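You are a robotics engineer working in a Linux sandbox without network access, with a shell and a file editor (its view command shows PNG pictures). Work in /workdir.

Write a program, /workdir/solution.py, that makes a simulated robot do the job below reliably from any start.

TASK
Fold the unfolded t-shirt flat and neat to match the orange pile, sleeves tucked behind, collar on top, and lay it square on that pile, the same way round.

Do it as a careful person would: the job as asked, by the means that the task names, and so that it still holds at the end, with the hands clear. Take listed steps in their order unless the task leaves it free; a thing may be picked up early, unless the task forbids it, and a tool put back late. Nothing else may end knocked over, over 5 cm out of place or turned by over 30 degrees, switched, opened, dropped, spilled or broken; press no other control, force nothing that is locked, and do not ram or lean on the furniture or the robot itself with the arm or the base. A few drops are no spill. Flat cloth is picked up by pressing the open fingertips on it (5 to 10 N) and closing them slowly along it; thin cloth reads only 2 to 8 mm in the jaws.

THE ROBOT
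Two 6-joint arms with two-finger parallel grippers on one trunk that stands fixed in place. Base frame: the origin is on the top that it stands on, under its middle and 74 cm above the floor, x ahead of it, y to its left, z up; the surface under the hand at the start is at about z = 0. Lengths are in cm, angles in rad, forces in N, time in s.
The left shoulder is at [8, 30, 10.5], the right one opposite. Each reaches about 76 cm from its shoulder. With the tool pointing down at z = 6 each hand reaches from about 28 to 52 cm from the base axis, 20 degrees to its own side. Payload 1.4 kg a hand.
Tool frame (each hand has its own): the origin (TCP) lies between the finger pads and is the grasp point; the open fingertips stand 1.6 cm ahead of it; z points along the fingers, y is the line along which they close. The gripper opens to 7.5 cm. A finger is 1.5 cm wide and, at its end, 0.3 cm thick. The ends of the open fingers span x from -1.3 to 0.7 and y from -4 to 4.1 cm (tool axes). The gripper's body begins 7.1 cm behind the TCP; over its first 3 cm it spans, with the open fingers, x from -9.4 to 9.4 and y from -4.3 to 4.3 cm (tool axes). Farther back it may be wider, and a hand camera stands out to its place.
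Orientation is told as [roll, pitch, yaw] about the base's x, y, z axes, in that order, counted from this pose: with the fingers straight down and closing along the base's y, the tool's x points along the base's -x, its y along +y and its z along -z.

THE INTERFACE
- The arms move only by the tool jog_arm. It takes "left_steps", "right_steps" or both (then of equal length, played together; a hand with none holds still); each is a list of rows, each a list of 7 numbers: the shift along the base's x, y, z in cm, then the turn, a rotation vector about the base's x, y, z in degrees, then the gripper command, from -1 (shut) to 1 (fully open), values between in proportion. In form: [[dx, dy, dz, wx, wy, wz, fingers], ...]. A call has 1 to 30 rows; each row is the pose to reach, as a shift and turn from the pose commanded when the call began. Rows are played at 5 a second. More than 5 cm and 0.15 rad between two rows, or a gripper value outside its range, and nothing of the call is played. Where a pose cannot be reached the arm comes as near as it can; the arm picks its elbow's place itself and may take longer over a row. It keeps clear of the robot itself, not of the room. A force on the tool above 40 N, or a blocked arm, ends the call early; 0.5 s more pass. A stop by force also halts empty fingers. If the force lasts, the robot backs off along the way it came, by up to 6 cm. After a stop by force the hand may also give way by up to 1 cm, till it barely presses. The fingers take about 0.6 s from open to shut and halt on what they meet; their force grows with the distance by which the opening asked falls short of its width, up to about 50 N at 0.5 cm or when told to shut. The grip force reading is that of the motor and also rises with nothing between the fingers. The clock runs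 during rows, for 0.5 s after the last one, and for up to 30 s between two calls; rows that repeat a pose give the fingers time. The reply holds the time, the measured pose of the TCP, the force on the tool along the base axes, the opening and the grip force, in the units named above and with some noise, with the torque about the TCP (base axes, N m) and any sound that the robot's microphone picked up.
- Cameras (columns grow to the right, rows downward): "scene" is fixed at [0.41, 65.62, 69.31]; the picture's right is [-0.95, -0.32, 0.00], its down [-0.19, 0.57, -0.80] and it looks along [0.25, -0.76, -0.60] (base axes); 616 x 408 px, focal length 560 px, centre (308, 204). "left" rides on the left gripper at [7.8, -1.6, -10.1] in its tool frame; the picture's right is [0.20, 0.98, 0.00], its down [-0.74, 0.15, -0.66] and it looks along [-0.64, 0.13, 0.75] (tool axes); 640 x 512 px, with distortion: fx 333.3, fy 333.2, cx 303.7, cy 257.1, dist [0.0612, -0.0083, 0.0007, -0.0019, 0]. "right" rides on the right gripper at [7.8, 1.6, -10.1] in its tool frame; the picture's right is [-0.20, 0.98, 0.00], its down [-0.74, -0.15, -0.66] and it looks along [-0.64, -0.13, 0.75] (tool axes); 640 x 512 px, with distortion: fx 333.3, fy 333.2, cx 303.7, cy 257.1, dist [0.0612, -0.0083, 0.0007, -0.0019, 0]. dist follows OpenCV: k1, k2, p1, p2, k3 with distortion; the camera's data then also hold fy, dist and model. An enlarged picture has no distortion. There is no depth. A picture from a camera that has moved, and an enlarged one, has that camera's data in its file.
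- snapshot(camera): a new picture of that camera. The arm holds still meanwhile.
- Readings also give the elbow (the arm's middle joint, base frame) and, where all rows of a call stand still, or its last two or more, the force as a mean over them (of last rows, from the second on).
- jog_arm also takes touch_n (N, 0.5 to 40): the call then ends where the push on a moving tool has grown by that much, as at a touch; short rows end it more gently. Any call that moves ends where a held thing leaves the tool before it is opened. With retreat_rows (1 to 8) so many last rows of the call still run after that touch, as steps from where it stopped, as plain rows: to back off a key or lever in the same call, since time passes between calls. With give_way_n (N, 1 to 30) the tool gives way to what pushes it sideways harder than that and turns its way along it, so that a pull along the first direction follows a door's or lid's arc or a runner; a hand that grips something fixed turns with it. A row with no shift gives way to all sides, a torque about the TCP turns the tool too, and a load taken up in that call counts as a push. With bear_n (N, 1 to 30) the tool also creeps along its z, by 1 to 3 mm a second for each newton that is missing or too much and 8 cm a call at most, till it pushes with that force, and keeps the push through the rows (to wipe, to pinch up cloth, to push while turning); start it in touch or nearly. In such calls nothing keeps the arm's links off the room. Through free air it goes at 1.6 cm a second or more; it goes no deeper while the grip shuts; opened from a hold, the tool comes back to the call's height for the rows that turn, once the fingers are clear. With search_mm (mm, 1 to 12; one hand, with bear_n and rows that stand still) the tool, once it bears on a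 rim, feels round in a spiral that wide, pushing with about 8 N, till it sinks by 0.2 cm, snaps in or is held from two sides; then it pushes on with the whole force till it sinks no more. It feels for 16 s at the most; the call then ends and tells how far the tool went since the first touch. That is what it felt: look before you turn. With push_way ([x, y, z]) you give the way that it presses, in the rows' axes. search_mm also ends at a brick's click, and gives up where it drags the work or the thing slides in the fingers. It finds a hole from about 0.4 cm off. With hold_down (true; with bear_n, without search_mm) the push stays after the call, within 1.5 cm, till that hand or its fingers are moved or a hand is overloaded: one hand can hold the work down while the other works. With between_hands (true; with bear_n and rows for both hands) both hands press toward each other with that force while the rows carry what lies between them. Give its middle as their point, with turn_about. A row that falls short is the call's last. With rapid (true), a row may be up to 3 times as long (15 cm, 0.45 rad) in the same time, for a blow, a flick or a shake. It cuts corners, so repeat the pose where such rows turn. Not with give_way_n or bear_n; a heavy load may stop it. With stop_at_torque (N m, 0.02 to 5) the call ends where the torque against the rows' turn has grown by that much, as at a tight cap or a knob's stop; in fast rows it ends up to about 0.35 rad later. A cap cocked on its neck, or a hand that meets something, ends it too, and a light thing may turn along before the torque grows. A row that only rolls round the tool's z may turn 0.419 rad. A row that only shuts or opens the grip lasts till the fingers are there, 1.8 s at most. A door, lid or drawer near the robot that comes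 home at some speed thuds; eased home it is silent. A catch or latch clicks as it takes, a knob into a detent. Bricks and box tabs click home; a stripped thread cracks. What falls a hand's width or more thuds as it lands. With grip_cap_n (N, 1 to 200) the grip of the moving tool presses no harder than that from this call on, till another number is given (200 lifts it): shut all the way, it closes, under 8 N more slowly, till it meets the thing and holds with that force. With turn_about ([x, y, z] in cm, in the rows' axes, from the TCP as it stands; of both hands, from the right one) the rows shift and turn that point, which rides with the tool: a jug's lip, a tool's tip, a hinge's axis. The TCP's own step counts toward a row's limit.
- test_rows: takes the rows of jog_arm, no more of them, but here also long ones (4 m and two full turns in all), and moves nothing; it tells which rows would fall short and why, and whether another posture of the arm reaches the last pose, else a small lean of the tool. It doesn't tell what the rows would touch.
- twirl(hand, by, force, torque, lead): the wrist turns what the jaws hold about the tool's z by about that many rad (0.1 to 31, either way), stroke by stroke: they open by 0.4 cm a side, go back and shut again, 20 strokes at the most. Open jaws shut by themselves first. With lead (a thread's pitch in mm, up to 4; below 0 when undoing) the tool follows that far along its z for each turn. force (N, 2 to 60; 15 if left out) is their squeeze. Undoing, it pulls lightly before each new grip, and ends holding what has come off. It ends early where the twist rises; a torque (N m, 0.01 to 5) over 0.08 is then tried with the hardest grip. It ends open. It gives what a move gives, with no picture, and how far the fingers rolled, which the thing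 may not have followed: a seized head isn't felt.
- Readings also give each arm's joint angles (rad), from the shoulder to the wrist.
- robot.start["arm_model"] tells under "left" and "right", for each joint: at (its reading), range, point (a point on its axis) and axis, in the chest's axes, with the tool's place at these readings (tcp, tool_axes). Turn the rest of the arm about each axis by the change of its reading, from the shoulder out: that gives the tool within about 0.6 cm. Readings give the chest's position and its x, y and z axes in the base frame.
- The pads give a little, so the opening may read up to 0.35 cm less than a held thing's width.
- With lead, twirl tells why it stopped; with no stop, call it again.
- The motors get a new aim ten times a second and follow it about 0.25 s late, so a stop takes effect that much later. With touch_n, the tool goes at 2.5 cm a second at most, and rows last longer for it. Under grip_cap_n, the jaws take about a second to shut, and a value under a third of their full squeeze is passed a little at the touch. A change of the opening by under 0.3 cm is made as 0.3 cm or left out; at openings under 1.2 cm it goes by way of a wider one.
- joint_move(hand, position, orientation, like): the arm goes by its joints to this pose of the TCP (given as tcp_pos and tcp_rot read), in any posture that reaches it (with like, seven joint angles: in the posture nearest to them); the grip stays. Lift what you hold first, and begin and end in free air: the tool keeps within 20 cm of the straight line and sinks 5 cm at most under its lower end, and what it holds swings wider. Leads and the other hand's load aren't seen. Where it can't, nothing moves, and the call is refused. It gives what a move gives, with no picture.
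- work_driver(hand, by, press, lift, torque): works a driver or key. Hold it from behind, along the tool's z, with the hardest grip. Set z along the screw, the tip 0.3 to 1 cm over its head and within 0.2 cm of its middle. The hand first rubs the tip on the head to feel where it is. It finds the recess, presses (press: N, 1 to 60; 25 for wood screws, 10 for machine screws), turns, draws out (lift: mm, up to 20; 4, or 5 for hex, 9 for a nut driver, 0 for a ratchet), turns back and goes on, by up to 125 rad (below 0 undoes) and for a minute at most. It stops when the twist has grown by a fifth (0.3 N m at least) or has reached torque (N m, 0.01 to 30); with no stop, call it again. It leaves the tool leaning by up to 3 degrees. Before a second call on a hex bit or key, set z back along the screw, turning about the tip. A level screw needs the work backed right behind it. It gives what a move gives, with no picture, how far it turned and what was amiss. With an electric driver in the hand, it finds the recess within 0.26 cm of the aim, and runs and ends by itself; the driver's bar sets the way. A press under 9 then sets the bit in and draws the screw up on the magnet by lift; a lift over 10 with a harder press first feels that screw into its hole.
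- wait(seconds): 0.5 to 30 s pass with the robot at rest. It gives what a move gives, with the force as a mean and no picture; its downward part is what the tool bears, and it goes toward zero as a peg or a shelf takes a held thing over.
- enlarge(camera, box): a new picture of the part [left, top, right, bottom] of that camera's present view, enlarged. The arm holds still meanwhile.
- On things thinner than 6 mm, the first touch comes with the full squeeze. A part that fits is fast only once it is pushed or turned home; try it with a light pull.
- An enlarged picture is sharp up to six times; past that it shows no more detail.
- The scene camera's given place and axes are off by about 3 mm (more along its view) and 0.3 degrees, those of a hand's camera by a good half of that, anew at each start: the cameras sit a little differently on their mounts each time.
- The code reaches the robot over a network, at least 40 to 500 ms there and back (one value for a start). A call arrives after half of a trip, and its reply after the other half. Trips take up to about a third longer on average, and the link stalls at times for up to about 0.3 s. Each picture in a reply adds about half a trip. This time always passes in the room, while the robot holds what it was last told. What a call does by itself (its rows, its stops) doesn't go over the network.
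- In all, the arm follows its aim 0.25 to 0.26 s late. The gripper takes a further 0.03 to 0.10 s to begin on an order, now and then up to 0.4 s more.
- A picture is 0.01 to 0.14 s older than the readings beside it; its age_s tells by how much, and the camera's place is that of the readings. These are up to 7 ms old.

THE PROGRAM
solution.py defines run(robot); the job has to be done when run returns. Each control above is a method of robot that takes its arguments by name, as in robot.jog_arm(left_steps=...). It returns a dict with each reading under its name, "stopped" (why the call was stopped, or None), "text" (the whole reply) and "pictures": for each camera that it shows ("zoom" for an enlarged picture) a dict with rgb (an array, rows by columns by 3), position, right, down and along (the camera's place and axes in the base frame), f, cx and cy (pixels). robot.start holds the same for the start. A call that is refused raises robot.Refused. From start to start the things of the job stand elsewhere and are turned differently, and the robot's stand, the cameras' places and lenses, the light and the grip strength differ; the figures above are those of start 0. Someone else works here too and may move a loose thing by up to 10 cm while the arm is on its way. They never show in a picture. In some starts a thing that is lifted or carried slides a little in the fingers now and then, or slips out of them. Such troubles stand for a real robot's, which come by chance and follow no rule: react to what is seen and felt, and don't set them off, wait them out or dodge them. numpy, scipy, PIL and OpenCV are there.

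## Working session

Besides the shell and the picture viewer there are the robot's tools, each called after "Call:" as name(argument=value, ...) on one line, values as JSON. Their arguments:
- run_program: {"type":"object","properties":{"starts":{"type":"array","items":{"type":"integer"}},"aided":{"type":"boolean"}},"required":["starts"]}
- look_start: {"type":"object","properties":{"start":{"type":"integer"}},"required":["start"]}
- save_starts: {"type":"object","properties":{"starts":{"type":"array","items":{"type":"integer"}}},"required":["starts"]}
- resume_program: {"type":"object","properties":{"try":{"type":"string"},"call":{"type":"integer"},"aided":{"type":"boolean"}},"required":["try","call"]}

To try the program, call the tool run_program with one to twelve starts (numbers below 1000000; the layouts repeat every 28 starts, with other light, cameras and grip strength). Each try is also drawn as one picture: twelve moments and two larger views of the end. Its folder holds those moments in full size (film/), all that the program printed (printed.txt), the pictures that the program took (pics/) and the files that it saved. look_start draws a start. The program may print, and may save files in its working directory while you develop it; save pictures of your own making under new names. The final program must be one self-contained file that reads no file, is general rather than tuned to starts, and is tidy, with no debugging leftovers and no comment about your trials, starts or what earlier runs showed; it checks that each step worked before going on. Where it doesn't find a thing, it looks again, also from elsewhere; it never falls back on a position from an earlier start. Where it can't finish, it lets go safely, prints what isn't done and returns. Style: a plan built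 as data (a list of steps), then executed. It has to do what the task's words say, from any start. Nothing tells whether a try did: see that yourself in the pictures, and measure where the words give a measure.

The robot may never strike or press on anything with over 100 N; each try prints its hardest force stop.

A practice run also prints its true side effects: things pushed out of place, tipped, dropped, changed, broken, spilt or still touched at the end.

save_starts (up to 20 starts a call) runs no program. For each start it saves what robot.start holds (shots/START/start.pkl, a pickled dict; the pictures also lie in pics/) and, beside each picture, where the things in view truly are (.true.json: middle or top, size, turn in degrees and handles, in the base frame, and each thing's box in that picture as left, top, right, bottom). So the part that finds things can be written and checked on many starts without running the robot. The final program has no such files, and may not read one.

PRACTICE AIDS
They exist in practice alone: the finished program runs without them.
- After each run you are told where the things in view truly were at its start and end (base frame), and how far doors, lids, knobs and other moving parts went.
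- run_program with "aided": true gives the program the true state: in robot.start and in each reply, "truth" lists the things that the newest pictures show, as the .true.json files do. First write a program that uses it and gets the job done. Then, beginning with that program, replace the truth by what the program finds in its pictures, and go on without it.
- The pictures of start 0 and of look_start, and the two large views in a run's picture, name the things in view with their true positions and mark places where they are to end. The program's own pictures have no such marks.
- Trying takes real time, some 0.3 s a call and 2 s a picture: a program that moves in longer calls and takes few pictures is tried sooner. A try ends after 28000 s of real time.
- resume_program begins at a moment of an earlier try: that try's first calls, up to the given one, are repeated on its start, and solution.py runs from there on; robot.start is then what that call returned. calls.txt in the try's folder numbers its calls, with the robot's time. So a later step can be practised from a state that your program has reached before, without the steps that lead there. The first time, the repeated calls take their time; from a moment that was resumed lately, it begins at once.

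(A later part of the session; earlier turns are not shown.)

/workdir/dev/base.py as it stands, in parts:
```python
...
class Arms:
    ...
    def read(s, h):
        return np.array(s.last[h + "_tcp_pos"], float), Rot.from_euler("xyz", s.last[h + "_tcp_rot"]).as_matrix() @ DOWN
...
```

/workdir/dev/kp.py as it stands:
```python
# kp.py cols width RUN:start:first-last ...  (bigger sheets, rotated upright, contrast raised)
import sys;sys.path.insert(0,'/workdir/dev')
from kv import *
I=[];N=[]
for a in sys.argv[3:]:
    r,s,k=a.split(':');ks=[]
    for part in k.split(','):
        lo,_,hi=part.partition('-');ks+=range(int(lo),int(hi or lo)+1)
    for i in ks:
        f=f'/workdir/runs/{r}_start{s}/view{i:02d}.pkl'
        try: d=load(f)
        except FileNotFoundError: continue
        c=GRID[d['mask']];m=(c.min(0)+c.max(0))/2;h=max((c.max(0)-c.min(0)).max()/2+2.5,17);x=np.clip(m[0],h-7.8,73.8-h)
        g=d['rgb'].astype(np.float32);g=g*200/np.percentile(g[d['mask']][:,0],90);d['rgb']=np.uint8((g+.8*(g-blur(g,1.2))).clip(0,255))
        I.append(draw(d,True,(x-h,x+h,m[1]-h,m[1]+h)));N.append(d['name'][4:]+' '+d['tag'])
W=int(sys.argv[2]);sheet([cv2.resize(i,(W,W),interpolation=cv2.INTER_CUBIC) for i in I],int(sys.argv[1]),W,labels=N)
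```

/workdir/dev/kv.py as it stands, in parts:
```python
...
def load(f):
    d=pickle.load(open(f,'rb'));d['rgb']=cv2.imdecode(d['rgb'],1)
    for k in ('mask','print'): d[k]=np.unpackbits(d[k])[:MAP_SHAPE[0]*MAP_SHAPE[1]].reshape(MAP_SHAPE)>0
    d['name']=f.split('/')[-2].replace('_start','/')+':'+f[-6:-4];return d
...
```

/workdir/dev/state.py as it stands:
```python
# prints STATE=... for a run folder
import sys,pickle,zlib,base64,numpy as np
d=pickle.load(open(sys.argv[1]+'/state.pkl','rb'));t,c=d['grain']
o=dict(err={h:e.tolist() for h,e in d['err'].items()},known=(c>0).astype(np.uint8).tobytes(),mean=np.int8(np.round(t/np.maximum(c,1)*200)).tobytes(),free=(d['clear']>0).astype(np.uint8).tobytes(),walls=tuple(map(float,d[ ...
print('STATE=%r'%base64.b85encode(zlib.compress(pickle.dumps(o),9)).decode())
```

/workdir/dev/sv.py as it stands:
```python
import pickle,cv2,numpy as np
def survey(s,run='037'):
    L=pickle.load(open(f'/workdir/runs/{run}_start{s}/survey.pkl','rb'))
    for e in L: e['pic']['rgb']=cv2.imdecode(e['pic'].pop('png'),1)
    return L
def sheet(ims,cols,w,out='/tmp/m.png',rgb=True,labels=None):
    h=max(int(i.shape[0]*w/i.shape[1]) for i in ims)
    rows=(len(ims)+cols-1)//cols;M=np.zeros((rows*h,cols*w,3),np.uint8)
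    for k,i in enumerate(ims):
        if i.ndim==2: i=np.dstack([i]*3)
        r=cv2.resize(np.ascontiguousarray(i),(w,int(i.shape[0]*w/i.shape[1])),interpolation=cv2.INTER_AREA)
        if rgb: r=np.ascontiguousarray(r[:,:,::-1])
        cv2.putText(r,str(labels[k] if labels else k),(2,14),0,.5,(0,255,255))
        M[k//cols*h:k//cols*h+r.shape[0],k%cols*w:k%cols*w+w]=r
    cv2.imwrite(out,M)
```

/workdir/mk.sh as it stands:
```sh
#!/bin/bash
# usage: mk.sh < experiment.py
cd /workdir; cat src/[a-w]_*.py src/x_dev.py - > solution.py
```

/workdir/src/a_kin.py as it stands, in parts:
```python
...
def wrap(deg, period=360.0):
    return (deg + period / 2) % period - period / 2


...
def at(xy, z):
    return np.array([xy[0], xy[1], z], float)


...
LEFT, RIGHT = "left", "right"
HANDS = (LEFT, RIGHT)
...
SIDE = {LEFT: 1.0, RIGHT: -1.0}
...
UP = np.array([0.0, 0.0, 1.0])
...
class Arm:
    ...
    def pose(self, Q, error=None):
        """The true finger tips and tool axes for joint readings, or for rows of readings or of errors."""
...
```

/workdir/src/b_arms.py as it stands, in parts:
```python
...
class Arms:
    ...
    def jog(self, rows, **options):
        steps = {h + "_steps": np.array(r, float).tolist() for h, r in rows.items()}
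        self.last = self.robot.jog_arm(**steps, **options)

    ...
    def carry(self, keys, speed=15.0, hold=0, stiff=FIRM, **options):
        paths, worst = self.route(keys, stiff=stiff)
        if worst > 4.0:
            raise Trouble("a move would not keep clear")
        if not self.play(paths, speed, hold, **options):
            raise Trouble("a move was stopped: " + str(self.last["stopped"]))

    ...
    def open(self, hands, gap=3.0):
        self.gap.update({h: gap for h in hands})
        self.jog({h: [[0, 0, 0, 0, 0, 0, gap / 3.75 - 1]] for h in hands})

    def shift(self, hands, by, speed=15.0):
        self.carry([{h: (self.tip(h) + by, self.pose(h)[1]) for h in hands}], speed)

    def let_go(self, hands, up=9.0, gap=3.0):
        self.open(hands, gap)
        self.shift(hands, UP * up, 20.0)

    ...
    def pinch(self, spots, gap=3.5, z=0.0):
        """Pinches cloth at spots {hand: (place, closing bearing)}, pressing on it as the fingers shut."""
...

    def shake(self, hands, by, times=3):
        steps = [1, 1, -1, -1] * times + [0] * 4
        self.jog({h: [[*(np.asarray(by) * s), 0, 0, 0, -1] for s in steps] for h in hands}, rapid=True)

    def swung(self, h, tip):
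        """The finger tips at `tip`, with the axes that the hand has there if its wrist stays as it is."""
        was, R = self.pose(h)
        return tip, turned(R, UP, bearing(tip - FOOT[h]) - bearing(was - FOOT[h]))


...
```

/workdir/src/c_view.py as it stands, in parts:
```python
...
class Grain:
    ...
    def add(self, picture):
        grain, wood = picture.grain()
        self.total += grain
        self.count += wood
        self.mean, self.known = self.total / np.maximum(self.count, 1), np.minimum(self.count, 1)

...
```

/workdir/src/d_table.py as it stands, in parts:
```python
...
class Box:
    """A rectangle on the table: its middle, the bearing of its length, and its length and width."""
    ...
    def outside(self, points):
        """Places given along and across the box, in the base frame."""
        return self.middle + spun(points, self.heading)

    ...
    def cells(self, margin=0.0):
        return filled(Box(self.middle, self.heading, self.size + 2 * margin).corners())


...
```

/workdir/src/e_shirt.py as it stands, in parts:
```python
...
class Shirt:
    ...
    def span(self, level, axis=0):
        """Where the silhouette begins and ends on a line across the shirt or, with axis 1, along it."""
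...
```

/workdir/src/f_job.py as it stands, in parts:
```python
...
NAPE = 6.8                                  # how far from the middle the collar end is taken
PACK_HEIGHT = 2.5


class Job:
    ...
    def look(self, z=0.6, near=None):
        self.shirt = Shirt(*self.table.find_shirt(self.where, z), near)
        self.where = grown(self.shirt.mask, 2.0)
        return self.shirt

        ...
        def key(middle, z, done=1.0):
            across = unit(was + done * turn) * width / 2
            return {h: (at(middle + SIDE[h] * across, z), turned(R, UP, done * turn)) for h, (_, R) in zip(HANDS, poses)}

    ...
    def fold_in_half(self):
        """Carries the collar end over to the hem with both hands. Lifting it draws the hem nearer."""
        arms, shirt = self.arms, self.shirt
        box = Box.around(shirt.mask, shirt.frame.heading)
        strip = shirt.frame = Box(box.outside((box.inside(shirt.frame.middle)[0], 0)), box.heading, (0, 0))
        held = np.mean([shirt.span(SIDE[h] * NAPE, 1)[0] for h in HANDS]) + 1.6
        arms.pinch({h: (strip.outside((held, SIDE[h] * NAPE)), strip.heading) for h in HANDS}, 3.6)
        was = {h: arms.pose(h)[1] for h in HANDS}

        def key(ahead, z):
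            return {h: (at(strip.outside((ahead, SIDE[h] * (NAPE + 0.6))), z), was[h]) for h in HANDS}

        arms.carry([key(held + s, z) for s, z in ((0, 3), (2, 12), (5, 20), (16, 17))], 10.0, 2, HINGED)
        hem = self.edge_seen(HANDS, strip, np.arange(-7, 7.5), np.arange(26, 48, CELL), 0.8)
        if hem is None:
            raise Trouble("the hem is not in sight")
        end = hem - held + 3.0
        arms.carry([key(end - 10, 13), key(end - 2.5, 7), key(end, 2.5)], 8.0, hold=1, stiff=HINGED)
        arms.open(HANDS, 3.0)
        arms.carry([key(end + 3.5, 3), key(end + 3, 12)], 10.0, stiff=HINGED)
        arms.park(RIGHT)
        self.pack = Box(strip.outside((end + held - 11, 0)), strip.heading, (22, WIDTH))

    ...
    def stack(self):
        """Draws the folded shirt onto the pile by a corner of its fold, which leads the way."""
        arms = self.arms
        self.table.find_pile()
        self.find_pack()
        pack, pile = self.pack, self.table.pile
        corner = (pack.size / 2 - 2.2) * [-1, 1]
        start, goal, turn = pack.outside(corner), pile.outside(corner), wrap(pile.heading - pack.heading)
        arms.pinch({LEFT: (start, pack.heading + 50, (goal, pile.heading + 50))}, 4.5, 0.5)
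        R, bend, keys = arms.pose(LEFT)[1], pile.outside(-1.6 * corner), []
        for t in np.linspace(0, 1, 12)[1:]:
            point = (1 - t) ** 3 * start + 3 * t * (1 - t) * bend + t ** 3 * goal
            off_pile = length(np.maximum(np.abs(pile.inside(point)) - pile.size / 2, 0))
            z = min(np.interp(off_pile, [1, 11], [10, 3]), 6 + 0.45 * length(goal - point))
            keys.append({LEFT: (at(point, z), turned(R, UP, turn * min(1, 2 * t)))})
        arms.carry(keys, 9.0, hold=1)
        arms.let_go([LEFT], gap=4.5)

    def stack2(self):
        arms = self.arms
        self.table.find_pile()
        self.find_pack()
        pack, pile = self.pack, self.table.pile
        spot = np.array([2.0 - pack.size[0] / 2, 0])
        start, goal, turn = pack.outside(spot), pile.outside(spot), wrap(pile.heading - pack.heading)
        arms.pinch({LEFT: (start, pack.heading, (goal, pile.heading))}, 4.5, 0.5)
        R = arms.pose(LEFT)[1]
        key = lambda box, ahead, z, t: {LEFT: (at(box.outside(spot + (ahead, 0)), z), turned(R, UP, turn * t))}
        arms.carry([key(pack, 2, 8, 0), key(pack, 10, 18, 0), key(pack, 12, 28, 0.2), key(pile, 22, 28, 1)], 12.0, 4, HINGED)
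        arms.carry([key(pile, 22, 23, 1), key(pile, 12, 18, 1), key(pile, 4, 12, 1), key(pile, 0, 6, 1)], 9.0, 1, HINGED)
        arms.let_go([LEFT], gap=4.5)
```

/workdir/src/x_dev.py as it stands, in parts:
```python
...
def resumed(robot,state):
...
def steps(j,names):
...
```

```bash
cd /workdir
python - <<'E'
s=open('src/f_job.py').read()
s=s.replace("""+ 1.6
        arms.pinch({h: (strip.outside((held, SIDE[h] * NAPE)), strip.heading) for h in HANDS}, 3.6)""","""+ BITE / 2 + 0.6
        arms.pinch({h: (strip.outside((held, SIDE[h] * NAPE)), strip.heading) for h in HANDS}, BITE)""")
s=s.replace("PACK_HEIGHT = 2.5\n","BITE = 5.0\nPACK_HEIGHT = 2.5\n")
s=s.replace("end = hem - held + 3.0","end = hem - held + 2.0").replace("[key(end + 3.5, 3), key(end + 3, 12)]","[key(end + 5.5, 3), key(end + 5, 12)]")
s=s.replace("""        arms.carry(keys, 9.0, hold=1)
        arms.let_go([LEFT], gap=4.5)
""","""        arms.carry(keys, 9.0, hold=1)
        arms.spread_out([LEFT], 5.0)
""")
open('src/f_job.py','w').write(s)
s=open('src/b_arms.py').read()
a=s.index("    def shake(");b=s.index("    def swung(")
s=s[:a]+'''    def spread_out(self, hands, gap, force=3.0):
        """Undoes a pinch: presses the cloth down, opens the fingers along it, and lifts them."""
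        self.jog({h: [[0, 0, 0, 0, 0, 0, g / 3.75 - 1] for g in [0] * 6 + [gap]] for h in hands},
                 bear_n=force, push_way=[0, 0, -1])
        self.gap.update({h: gap for h in hands})
        self.shift(hands, UP * 9, 12.0)

'''+s[b:]
open('src/b_arms.py','w').write(s)
E
grep -n "STEP\|t=39[0-9]\|t=40[0-9]" runs/047_start10/log.txt | cut -c1-100; grep " 39[0-9]\.\| 40[0-9]\." runs/047_start10/calls.txt; head -c 300 /tmp/st044.py | cut -c1-100; grep -o "^STATE\[[0-9.]*\]" /tmp/st044.py
```

```text
10:STEP lay_flat 246.7
35:STEP fold_left 293.1
63:STEP fold_right 349.8
82:t=390.8 real 4/1.4 l tip [38.2 29.7 10. ] err [ 0.1 -0.  -0.1] q [ 0.27  0.47  1.45  1.43 -0.62 -
83:t=395.4 real 4/4.6 l tip [38.1 28.7 43.2] err [-0.  0.  0.] q [ 0.18 -0.18  0.98  1.45 -0.18  1.9
85:t=399.1 real 2/3.7 l tip [32.8 15.3 34.2] err [ 0.1  0.2 -0.1] q [-0.15 -0.16  1.25  1.43 -0.41  
90:STEP fold_in_half 399.1
91:t=404.5 real 2/5.4 l tip [29.1 34.8  8.4] err [-0.1 -0.3  0.2] q [ 0.31 -0.12  2.05  1.31 -0.37 -
92:t=408.4 real 2/3.9 r tip [26.4 21.5  8.4] err [-0.1 -0.2  0.2] q [1.12 0.9  0.7  1.07 0.32 0.65] 
110:STEP stack2 430.1
126:STEP final 470.8
143 390.8 s jog_arm
144 395.4 s jog_arm
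145 395.6 s snapshot
146 399.1 s jog_arm
147 399.2 s snapshot
148 404.5 s jog_arm
149 408.4 s jog_arm
STATE={}
STATE[227.2]='c-ri}O^B^qw;uHVu2r?qhjxT?la2($hQvl7$boC)^dylGv2oQjt|lf%b5S%#K_uW0pSg-(KnQ}JG!j9KCJhPl`
STATE[227.2]
STATE[226.1]
STATE[241.6]
STATE[208.5]
STATE[394.1]
STATE[474.8]
```

```bash
cd /workdir && python dev/state.py runs/044_start10 > /tmp/st10.py; python dev/state.py runs/044_start1 > /tmp/st1.py; cat > /tmp/e5.py <<'E'
def run(robot):
    j=resumed(robot,STATE);f=Box((25,29.2),-11,(0,0));j.where=Box(f.outside((21,0)),f.heading,(46,24)).cells()
    j.look(near=f)
    steps(j,['fold_in_half','stack','final'])
E
cat /tmp/st10.py /tmp/e5.py | ./mk.sh; python -c "import solution"
```

```text
(no output)
```

Call:
resume_program(try="047_start10", call=147, aided=true)

```text
start 10: the program ran to its end; ended at 483 s after 29 calls; force stops 0; side effects: none; picture: runs/050_start10/film.png
truly, at the start (base frame, cm): orange t-shirt middle [18.8, -2.4, 3.9], its own corners (two of the hem, then the upper outer ends) [[19.4, 3.1, 0.5], [20.7, -3.4, 0.6], [23.0, -10.0, 0.5], [13.0, 3.1, 0.5]], the middle of its top edge [20.7, -7.6, 4.5], 17% lying open; red napkin middle [43.3, -31.1, 2.0], its own corners [[35.5, -36.4, 2.3], [51.3, -37.0, 0.7], [51.2, -24.7, 0.5], [35.8, -24.8, 1.0]], 24% lying open; napkin tub middle [43.3, -24.5, 3.0], turned -90.0 degrees; green napkin middle [43.4, -17.8, 2.0], its own corners [[36.3, -26.6, 0.6], [50.9, -25.8, 0.6], [51.2, -12.2, 0.7], [35.4, -12.8, 0.5]], 27% lying open; laundry tub middle [19.2, -2.2, 3.5], turned -75.0 degrees
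truly, at the end (base frame, cm): orange t-shirt middle [27.8, 60.0, 5.3], its own corners (two of the hem, then the upper outer ends) [[36.3, 62.9, 5.2], [32.1, 52.3, 5.2], [31.5, 56.9, 4.6], [29.3, 56.9, 5.2]], the middle of its top edge [38.4, 56.5, 3.1], 30% lying open; red napkin middle [43.3, -31.1, 2.0], its own corners [[35.5, -36.4, 2.3], [51.3, -37.0, 0.7], [51.2, -24.7, 0.5], [35.8, -24.8, 1.0]], 24% lying open; napkin tub middle [43.3, -24.5, 3.0], turned -90.0 degrees; green napkin middle [43.4, -17.8, 2.0], its own corners [[36.3, -26.6, 0.6], [50.9, -25.8, 0.6], [51.2, -12.2, 0.7], [35.4, -12.8, 0.5]], 27% lying open; folded orange t-shirt middle [28.1, 63.0, 3.1], turned -114.0 degrees; laundry tub middle [19.2, -2.2, 3.5], turned -75.0 degrees
```

```bash
cd /workdir; python dev/kp.py 4 450 050:10:1-20; grep -v "^t=" runs/050_start10/log.txt | grep -v "align" | cut -c1-230|head -20
```

```text
   KEEP 1  {'own_corners': [[66.5, 25.2, 2.2], [64.5, 17.7, 2.2], [36.5, 27.4, 2.5], [36.7, 26.3, 1.4]], 'neck': [26.0, 28.6, 0.2], 'lies_open': 0.55, 'top_z': 3.9}
   fit [25.  29.2] -11 [0.99 0.99] [0.74 0.83] [0. 0.] [0. 0.] [0.52 0.43] up False open True 815
STEP fold_in_half 407.9
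   edge 37.6
   KEEP 2 edge 37.6 {'own_corners': [[60.9, 26.8, 1.7], [59.6, 18.3, 2.4], [48.2, 24.8, 12.2], [47.4, 23.9, 10.8]], 'neck': [42.6, 24.7, 15.1], 'lies_open': 0.27, 'top_z': 18.0}
STEP stack 446.5
   KEEP 3 pack {'own_corners': [[65.6, 27.0, 0.9], [64.2, 17.5, 1.1], [62.4, 21.4, 0.5], [60.3, 20.8, 0.9]], 'neck': [61.6, 20.6, 3.3], 'lies_open': 0.25, 'top_z': 5.9}
   pack [58.2 23. ] -6.892171981325248 [18.8 19.7]
STEP final 478.9
   KEEP 4 final {'own_corners': [[36.3, 62.9, 5.2], [32.1, 52.3, 5.2], [31.5, 56.9, 4.6], [29.3, 56.9, 5.2]], 'neck': [38.4, 56.5, 3.1], 'lies_open': 0.3, 'top_z': 8.1}
   pile [28.2 62.4] -23 [21.  17.4] union [-0.  -1.4] 0 [22.4 20.9]
```

View /tmp/m.png

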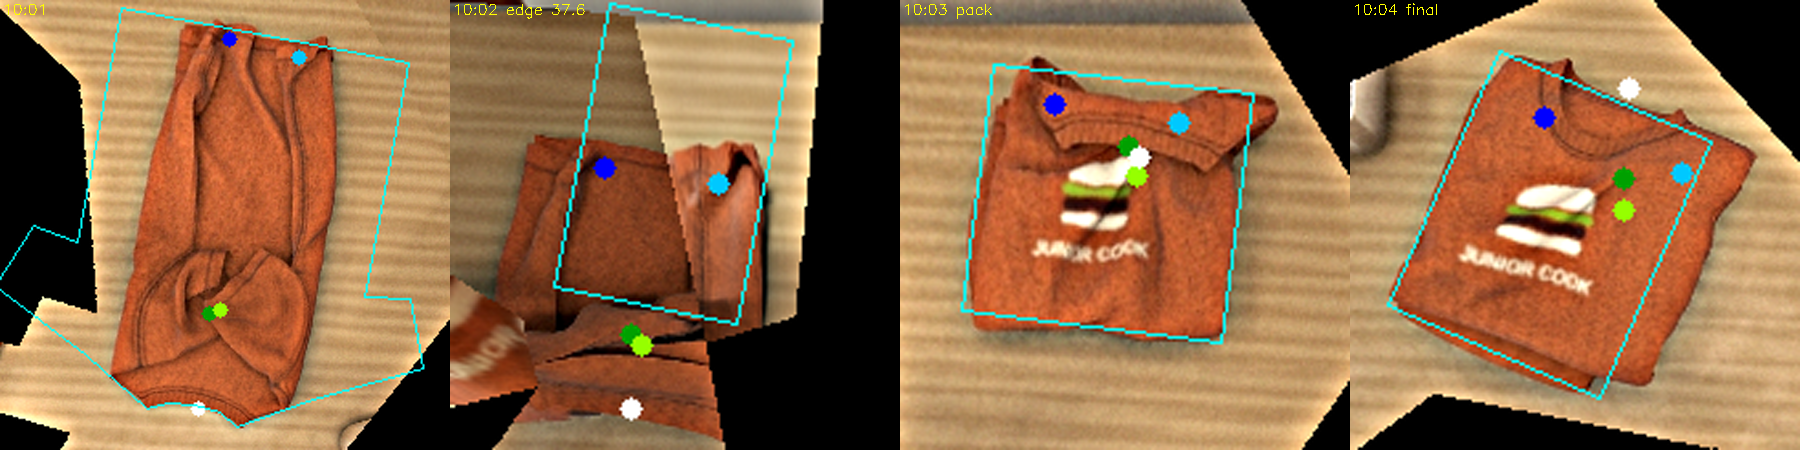

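```bash
cd /workdir
python - <<'E'
s=open('src/f_job.py').read()
a=s.index("        held = np.mean([shirt.span(SIDE[h] * NAPE");b=s.index("        arms.carry([key(held + s, z)")
s=s[:a]+'''        across = dict(zip((RIGHT, LEFT), shirt.span(6.0) + [2.2, -2.2]))
        held = np.mean([shirt.span(t, 1)[0] for t in across.values()]) + BITE / 2
        arms.pinch({h: (strip.outside((held, across[h])), strip.heading) for h in HANDS}, BITE)
        was = {h: arms.pose(h)[1] for h in HANDS}

        def key(ahead, z):
            return {h: (at(strip.outside((ahead, across[h] + 0.3 * SIDE[h])), z), was[h]) for h in HANDS}

'''+s[b:]
s=s.replace("BITE = 5.0","BITE = 4.2")
s=s.replace("""pile.outside(corner), wrap(pile.heading - pack.heading)
        arms.pinch({LEFT: (start, pack.heading + 50""","""pile.outside(corner + (-0.7, 1.3)), wrap(pile.heading - pack.heading)
        arms.pinch({LEFT: (start, pack.heading + 50""")
s=s[:s.index("\n    def stack2")]
open('src/f_job.py','w').write(s)
E
grep "^t=" runs/050_start10/log.txt | sed -n 3,30p | cut -c1-150; grep -h -A12 '"folded orange t-shirt"' shots/10/pics/*.true.json 2>/dev/null| tr -d ' \n' | cut -c1-300; grep -rh -o "folded orange t-shirt middle[^;]*" runs/04[4-7]_start10/printed.txt | head
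cat /tmp/st10.py /tmp/e5.py | ./mk.sh; python -c "import solution"
```

```text
t=411.0 real 2/3.1 l tip [30.5 34.8  8.6] err [-0.2  0.1  0.3] q [ 0.54  0.08  1.95  1.25 -0.28  0.93] F [0.2, 0.8, 1.9] gap 4.98 0.0
t=415.1 real 2/4.1 r tip [27.8 21.2  8.3] err [-0.2 -0.2  0.1] q [ 1.22  0.9   0.72  1.04 -0.32 -0.5 ] F [-0.2, -0.7, 0.1] gap 4.95 0.0
t=416.7 real 3/1.6 l tip [30.8 34.6  1.2] err [ 0.1 -0.1 -0. ] q [ 0.52  0.2   2.12  0.97 -0.27  0.94] F [-3.4, -0.1, 1.1] gap 4.98 0.1
t=416.7 real 3/1.6 r tip [28.1 21.5  1.6] err [0.1 0.2 0.4] q [ 1.21  1.    0.76  0.96 -0.3  -0.5 ] F [-1.7, -2.8, 3.0] gap 4.95 0.1
t=424.5 real 35/7.8 l tip [31.3 33.8  0.8] err [ 0.4 -0.7 -0.4] q [ 0.52  0.23  2.14  0.95 -0.33  0.95] F [0.7, 0.8, 8.2] gap 0.72 12.0
t=424.5 real 35/7.8 r tip [28.7 21.8  1.5] err [ 0.5  0.2 -0.1] q [ 1.21  1.    0.78  0.92 -0.32 -0.5 ] F [0.9, 1.0, 8.3] gap 0.57 13.4
t=429.2 real 20/4.7 l tip [45.4 32.1 16.4] err [-0.9 -0.1 -0.6] q [ 0.32  0.4   1.26  1.4  -0.4   1.22] F [-3.1, -3.8, -0.9] gap 0.66 8.7
t=429.2 real 20/4.7 r tip [43.  18.1 16.9] err [-0.4  0.5 -0.1] q [ 0.84  0.89  0.55  0.9   0.16 -0.2 ] F [-1.9, 0.3, -1.5] gap 0.54 10.9
t=434.3 real 21/5.1 l tip [60.9 29.1  2.8] err [-0.  -0.   0.3] q [ 0.18  1.01  0.81  1.13 -0.42  1.4 ] F [0.0, -0.8, 2.6] gap 0.66 9.3
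t=434.3 real 21/5.1 r tip [57.7 15.1  3. ] err [-0.2  0.5  0.5] q [ 0.67  1.2   0.58  0.45  0.13 -0.09] F [1.2, 4.4, 2.1] gap 0.54 11.4
t=439.9 real 35/5.6 l tip [61.2 29.9  2.2] err [ 0.3  0.7 -0.5] q [ 0.19  1.    0.82  1.1  -0.39  1.4 ] F [3.4, -0.2, 1.5] gap 2.97 0.1
t=439.9 real 35/5.6 r tip [57.9 14.5  2.5] err [ 0.1 -0.6 -0.5] q [ 0.67  1.19  0.6   0.45  0.11 -0.09] F [2.5, 2.9, 1.0] gap 3.03 0.6
t=442.7 real 12/2.8 l tip [65.9 28.5 12.2] err [0.1 0.2 0.1] q [ 0.15  0.99  0.54  1.14 -0.41  1.56] F [9.7, 1.7, 1.4] gap 2.97 0.0
t=442.7 real 12/2.8 r tip [62.5 13.3 10.9] err [-0.3 -0.5 -1. ] q [ 0.65  1.11  0.58  0.34 -0.01 -0.02] F [10.2, 7.9, 0.8] gap 3.03 0.1
t=446.5 real 3/3.8 r tip [ 32.4 -36.2  22.1] err [ 0.4 -0.1  0.1] q [-0.16 -0.02  1.41  1.49 -0.02  0.2 ] F [3.9, -1.2, 3.9] gap 3.03 0.1
t=451.2 real 3/4.7 l tip [17.4 57.7 40.7] err [ 0.3 -0.2  0.2] q [ 1.44 -0.31  1.18  1.44 -0.18  1.98] F [1.3, 0.7, 2.0] gap 1.26 0.1
t=455.5 real 2/4.3 l tip [39.2 32.9 43.8] err [-0.1  0.1 -0. ] q [ 0.41 -0.12  0.94  1.45 -0.39  1.84] F [0.0, 0.4, -0.3] gap 1.26 0.1
t=458.7 real 1/3.2 l tip [52.  31.5  8.6] err [ 0.1  0.1 -0.1] q [ 0.13  0.53  1.27  1.23 -0.06  2.  ] F [6.2, 1.8, 1.3] gap 4.47 0.1
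t=460.2 real 3/1.5 l tip [51.9 31.4  1.8] err [-0.   0.   0.2] q [ 0.12  0.62  1.39  1.08 -0.04  2.01] F [2.3, 0.8, 1.1] gap 4.47 0.0
t=467.4 real 28/7.2 l tip [51.9 30.9  0.8] err [ 0.  -0.5 -0.9] q [ 0.12  0.62  1.43  1.03 -0.06  2.01] F [-1.1, 1.0, 7.9] gap 0.72 30.1
t=471.6 real 17/4.2 l tip [33.9 50.3  9.4] err [-0.   0.4 -0.6] q [0.75 0.28 1.58 1.24 0.   1.13] F [-2.4, -2.3, -1.8] gap 0.69 28.0
t=475.2 real 19/3.6 l tip [24.6 71.8  6.2] err [ 0.1 -0.4  0.1] q [1.22 0.87 0.77 1.44 0.01 0.65] F [0.3, -6.3, 0.3] gap 0.69 28.2
t=477.4 real 11/2.2 l tip [24.7 72.2  5.6] err [ 0.1  0.3 -0.6] q [1.22 0.87 0.8  1.4  0.01 0.65] F [1.1, 3.6, 1.1] gap 4.98 0.0
t=478.9 real 4/1.5 l tip [24.5 72.2 14.4] err [-0.2  0.1 -0. ] q [1.2  0.72 0.69 1.49 0.07 0.67] F [4.0, 8.9, 3.9] gap 4.98 0.1
t=483.1 real 2/4.2 l tip [15.6 59.8 39.1] err [ 0.1 -0.1  0.1] q [ 1.58 -0.25  1.19  1.45 -0.29  1.98] F [0.6, -0.8, -2.3] gap 1.29 0.2
```

Call:
resume_program(try="047_start10", call=147, aided=true)

```text
start 10: the program ran to its end; ended at 476 s after 29 calls; force stops 0; side effects: none; picture: runs/051_start10/film.png
truly, at the start (base frame, cm): orange t-shirt middle [18.8, -2.4, 3.9], its own corners (two of the hem, then the upper outer ends) [[19.4, 3.1, 0.5], [20.7, -3.4, 0.6], [23.0, -10.0, 0.5], [13.0, 3.1, 0.5]], the middle of its top edge [20.7, -7.6, 4.5], 17% lying open; red napkin middle [43.3, -31.1, 2.0], its own corners [[35.5, -36.4, 2.3], [51.3, -37.0, 0.7], [51.2, -24.7, 0.5], [35.8, -24.8, 1.0]], 24% lying open; napkin tub middle [43.3, -24.5, 3.0], turned -90.0 degrees; green napkin middle [43.4, -17.8, 2.0], its own corners [[36.3, -26.6, 0.6], [50.9, -25.8, 0.6], [51.2, -12.2, 0.7], [35.4, -12.8, 0.5]], 27% lying open; laundry tub middle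 [19.2, -2.2, 3.5], turned -75.0 degrees
truly, at the end (base frame, cm): orange t-shirt middle [27.3, 63.2, 5.4], its own corners (two of the hem, then the upper outer ends) [[36.0, 64.7, 5.0], [31.9, 55.2, 5.4], [28.7, 60.7, 4.7], [29.8, 60.7, 4.7]], the middle of its top edge [37.9, 58.4, 4.3], 30% lying open; red napkin middle [43.3, -31.1, 2.0], its own corners [[35.5, -36.4, 2.3], [51.3, -37.0, 0.7], [51.2, -24.7, 0.5], [35.8, -24.8, 1.0]], 24% lying open; napkin tub middle [43.3, -24.5, 3.0], turned -90.0 degrees; green napkin middle [43.4, -17.8, 2.0], its own corners [[36.3, -26.6, 0.6], [50.9, -25.8, 0.6], [51.2, -12.2, 0.7], [35.4, -12.8, 0.5]], 27% lying open; folded orange t-shirt middle [28.4, 61.7, 3.1], turned -112.0 degrees; laundry tub middle [19.2, -2.2, 3.5], turned -75.0 degrees; blue tea towel middle [43.7, 87.7, 2.0], its own corners [[51.2, 78.5, 1.2], [47.4, 98.1, 0.5], [35.8, 97.5, 2.2], [35.4, 78.4, 4.4]], 25% lying open; towel tub middle [43.3, 87.5, 3.0], turned -90.0 degrees
```

```bash
cd /workdir; python dev/kp.py 3 450 051:10:3-20; grep -v "^t=" runs/051_start10/log.txt | grep -v "align" | cut -c1-230|head -20
```

```text
   KEEP 1  {'own_corners': [[66.5, 25.2, 2.2], [64.5, 17.7, 2.2], [36.5, 27.4, 2.5], [36.7, 26.3, 1.4]], 'neck': [26.0, 28.6, 0.2], 'lies_open': 0.55, 'top_z': 3.9}
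   fit [25. 29.] -11 [0.99 0.99] [0.73 0.82] [0. 0.] [0. 0.] [0.5  0.44] up False open True 815
STEP fold_in_half 403.8
   edge 36.8
   KEEP 2 edge 36.8 {'own_corners': [[60.4, 26.2, 1.7], [59.4, 18.0, 2.4], [48.3, 23.4, 9.7], [47.3, 24.0, 10.2]], 'neck': [42.0, 25.6, 15.2], 'lies_open': 0.29, 'top_z': 18.1}
STEP stack 437.7
   KEEP 3 pack {'own_corners': [[62.1, 27.9, 0.9], [62.8, 17.9, 1.4], [57.3, 20.7, 0.5], [58.3, 21.0, 0.5]], 'neck': [67.1, 22.0, 0.2], 'lies_open': 0.31, 'top_z': 3.5}
   pack [56.3 22.2] 1.7782178082430562 [21.5 21.1]
STEP final 469.4
   KEEP 4 final {'own_corners': [[36.0, 64.7, 5.0], [31.9, 55.2, 5.4], [28.7, 60.7, 4.7], [29.8, 60.7, 4.7]], 'neck': [37.9, 58.4, 4.3], 'lies_open': 0.3, 'top_z': 7.8}
   pile [28.6 62.6] -25 [21.2 17. ] union [-0.3  0.9] -3 [21.7 20.2]
```

View /tmp/m.png

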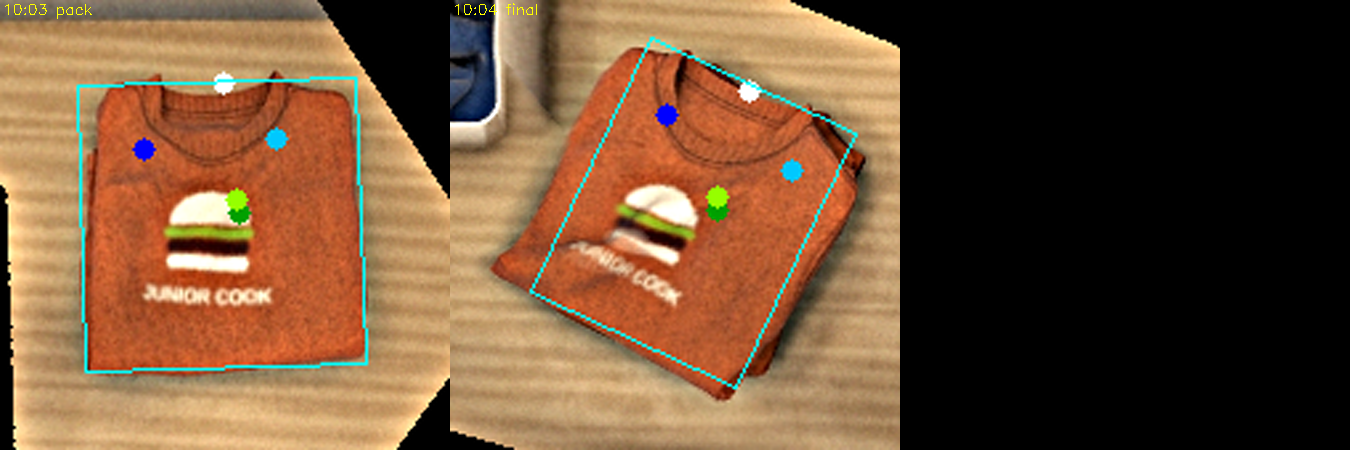

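```bash
cd /workdir
python - <<'E'
import pickle,glob,numpy as np
for d in sorted(glob.glob('runs/044_start*')):
    fs=sorted(glob.glob(d+'/view*.pkl'))
    if not fs: continue
    T=pickle.load(open(fs[1],'rb'))['truth'];S=pickle.load(open(d+'/state.pkl','rb'))['pile']
    print(d[5:],'mine',S[0].round(1),round(S[1],1),S[2].round(1),[(k[:14],v.get('middle'),v.get('turned',v.get('turn')),v.get('size')) for k,v in T.items() if 'folded orange' in k])
print(T.keys());print([v for k,v in T.items() if 'folded orange' in k])
E
```

```text
044_start0 mine [18.2 65. ] -9.8 [21.2 17.2] [('folded orange ', None, None, [18.9, 22.9, 2.1])]
044_start1 mine [18.5 64.3] -3.0 [21.2 17.3] [('folded orange ', None, None, [18.9, 22.9, 2.1])]
044_start10 mine [28.4 62.7] -24.6 [21.6 17.3] [('folded orange ', None, None, [18.9, 22.9, 2.1])]
044_start13 mine [17.1 50.9] 2.7 [21.1 17.8] [('folded orange ', None, None, [18.9, 22.9, 2.1])]
044_start17 mine [20.8 51.4] 25.6 [21.  17.7] [('folded orange ', None, None, [18.9, 22.9, 2.1])]
044_start2 mine [18.2 51.8] -4.2 [21.5 17.6] [('folded orange ', None, None, [18.9, 22.9, 2.1])]
044_start27 mine [19.1 69.5] -0.0 [21. 17.] [('folded orange ', None, None, [18.9, 22.9, 2.1])]
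044_start4 mine [18.8 73.7] -3.1 [21.4 17.4] [('folded orange ', None, None, [18.9, 22.9, 2.1])]
044_start5 mine [26.4 41.1] 3.3 [21.1 18.3] [('folded orange ', None, None, [18.9, 22.9, 2.1])]
044_start7 mine [21.9 50.9] 17.0 [21.3 17.7] [('folded orange ', None, None, [18.9, 22.9, 2.1])]
dict_keys(['orange t-shirt', 'green napkin', 'napkin tub', 'red napkin', 'laundry tub', 'folded orange t-shirt', 'towel tub', 'blue tea towel'])
[{'name': 'folded orange t-shirt', 'centre': [22.9, 51.8, 1.0], 'size': [18.9, 22.9, 2.1], 'yaw': -75.0, 'tilt': 0, 'foot_top_z': [-0.2, 2.2]}]
```

```bash
cd /workdir && python - <<'E'
import pickle,glob,numpy as np
for d in sorted(glob.glob('runs/044_start*')):
    fs=sorted(glob.glob(d+'/view*.pkl'))
    if not fs: continue
    S=pickle.load(open(d+'/state.pkl','rb'))['pile']
    seen=set()
    for f in fs:
        v=pickle.load(open(f,'rb'))['truth'].get('folded orange t-shirt')
        if v: seen.add((*v['centre'],v['yaw']+90))
    print(d[5:],'mine',S[0].round(1),round(S[1],1),S[2].round(1),seen)
E
python - <<'E'
import sys;sys.path.insert(0,'/workdir/dev')
import cv2,glob
print(sorted(glob.glob('/workdir/runs/051_start10/pics/*.png')))
E
```

```text
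044_start0 mine [18.2 65. ] -9.8 [21.2 17.2] {(19.3, 64.1, 1.0, -11.0), (18.3, 64.5, 3.1, -8.0)}
044_start1 mine [18.5 64.3] -3.0 [21.2 17.3] {(18.8, 63.7, 3.1, -2.0), (19.8, 63.8, 1.0, -5.0)}
044_start10 mine [28.4 62.7] -24.6 [21.6 17.3] {(29.3, 62.1, 1.0, -25.0), (28.4, 61.7, 3.1, -22.0)}
044_start13 mine [17.1 50.9] 2.7 [21.1 17.8] {(20.1, 51.8, 1.0, 1.0), (18.9, 51.1, 3.1, 4.0)}
044_start17 mine [20.8 51.4] 25.6 [21.  17.7] {(22.5, 51.4, 1.0, 23.0), (21.8, 50.8, 3.1, 26.0)}
044_start2 mine [18.2 51.8] -4.2 [21.5 17.6] {(19.6, 51.6, 1.0, -6.0), (18.6, 51.6, 3.1, -3.0)}
044_start27 mine [19.1 69.5] -0.0 [21. 17.] {(20.1, 69.8, 1.0, 0.0), (19.0, 69.3, 3.1, 3.0)}
044_start4 mine [18.8 73.7] -3.1 [21.4 17.4] {(19.1, 72.2, 3.1, -1.0), (20.1, 72.4, 1.0, -3.0)}
044_start5 mine [26.4 41.1] 3.3 [21.1 18.3] {(27.5, 40.7, 1.0, 1.0)}
044_start7 mine [21.9 50.9] 17.0 [21.3 17.7] {(22.9, 51.8, 1.0, 15.0), (21.9, 50.7, 3.1, 18.0)}
['/workdir/runs/051_start10/pics/182_left.png', '/workdir/runs/051_start10/pics/185_left.png', '/workdir/runs/051_start10/pics/192_left.png', '/workdir/runs/051_start10/pics/193_right.png', '/workdir/runs/051_start10/pics/199_left.png', '/workdir/runs/051_start10/pics/202_left.png', '/workdir/runs/051_start10/pics/212_left.png', '/workdir/runs/051_start10/pics/214_left.png']
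```

```bash
cd /workdir && python - <<'E'
import cv2,numpy as np
a=[cv2.imread(f'/workdir/runs/051_start10/pics/{n}_left.png') for n in (199,214,212)]
cv2.imwrite('/tmp/m.png',np.hstack(a))
E
cat dev/lib.py; cat dev/kv.py
```

```text
import sys,glob;sys.path.insert(0,'/workdir/dev')
from sv import *
exec(''.join(open(f).read() for f in sorted(glob.glob('/workdir/src/[a-w]_*.py'))))
def show(im,box=None):
    im=im[::-1,::-1]
    if box is not None:
        x0,x1,y0,y1=box;H,W=MAP_SHAPE
        im=im[H-int((x1-MAP_LO[0])/CELL):H-int((x0-MAP_LO[0])/CELL),W-int((y1-MAP_LO[1])/CELL):W-int((y0-MAP_LO[1])/CELL)]
    return np.ascontiguousarray(np.clip(im,0,255).astype(np.uint8))
def px(P): return np.int32(np.round(((np.asarray(P)-MAP_LO)/CELL)[...,::-1]))
# sheet of kept views: kv.py run [cols] [width] [filter]
import sys;sys.path.insert(0,'/workdir/dev')
from lib import *
def load(f):
    d=pickle.load(open(f,'rb'));d['rgb']=cv2.imdecode(d['rgb'],1)
    for k in ('mask','print'): d[k]=np.unpackbits(d[k])[:MAP_SHAPE[0]*MAP_SHAPE[1]].reshape(MAP_SHAPE)>0
    d['name']=f.split('/')[-2].replace('_start','/')+':'+f[-6:-4];return d
def draw(d,marks=True,box=None):
    im=d['rgb'].copy();t=d['truth'].get('orange t-shirt')
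    if marks and t:
        for k,c in enumerate(t['own_corners']): cv2.circle(im,tuple(px(c[:2])),4,[(0,0,255),(0,200,255),(0,160,0),(150,255,0)][k],-1)
        cv2.circle(im,tuple(px(t['neck'][:2])),4,(255,255,255),-1)
    for P,c in d.get('lines',[]): cv2.polylines(im,[px(P)],False,c)
    if box is None:
        m=(GRID[d['mask']].min(0)+GRID[d['mask']].max(0))/2;x=np.clip(m[0],19,47);box=(x-26.5,x+26.5,m[1]-31,m[1]+31)
    return show(im,box)
if __name__=='__main__':
    F=sorted(f for r in sys.argv[1].split(',') for f in glob.glob(f'/workdir/runs/{r}*/view*.pkl'));D=[load(f) for f in F]
    if len(sys.argv)>4: D=[d for d in D if any(k in d['tag'] for k in sys.argv[4].split(','))]
    sheet([draw(d) for d in D],int(sys.argv[2]),int(sys.argv[3]),labels=[d['name'][4:]+' '+d['tag'] for d in D])
```

View /tmp/m.png

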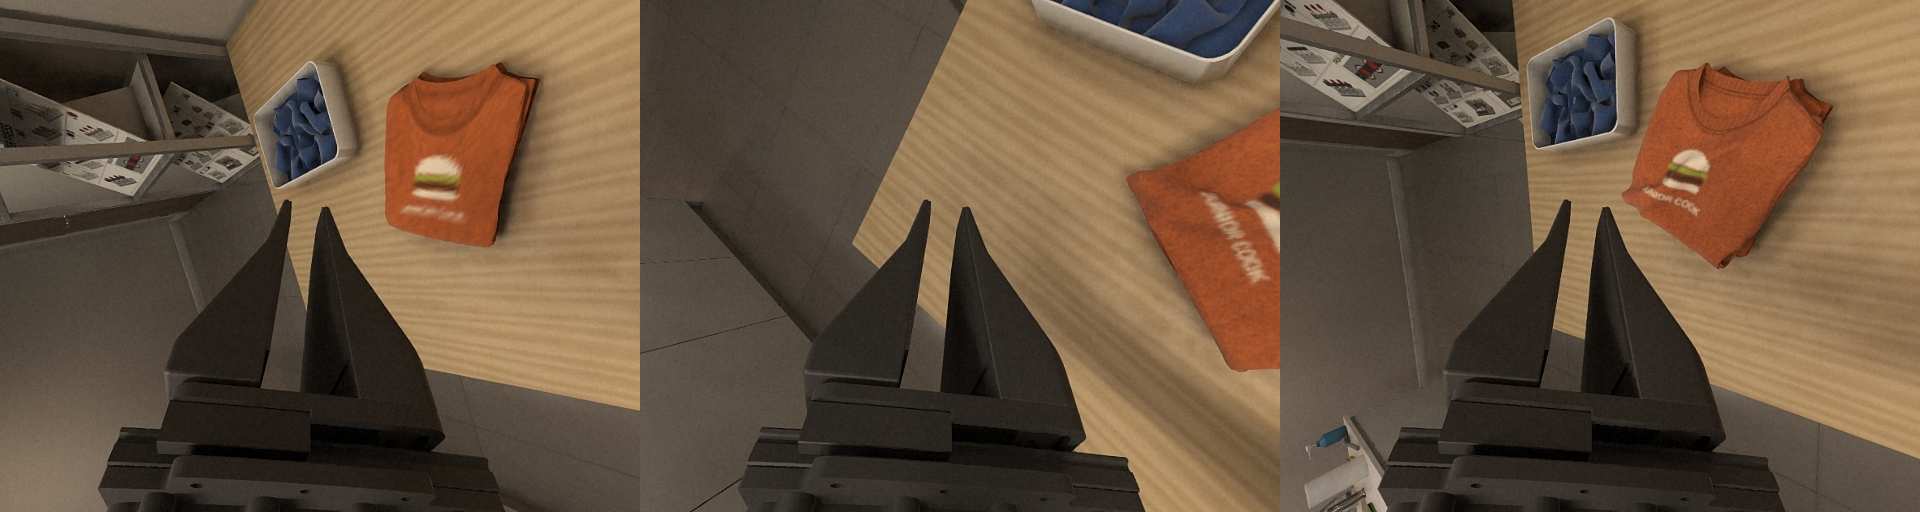

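```bash
cd /workdir && python dev/kv.py 044 8 2000 spread,lay_flat; python -c "
import cv2;print(cv2.imread('/tmp/m.png').shape)"
```

```text
(8575, 16000, 3)
```

View /tmp/m.png

```bash
cd /workdir && python dev/kv.py 044 10 200 spread,lay_flat; python -c "
import cv2;print(cv2.imread('/tmp/m.png').shape)"
```

```text
(684, 2000, 3)
```

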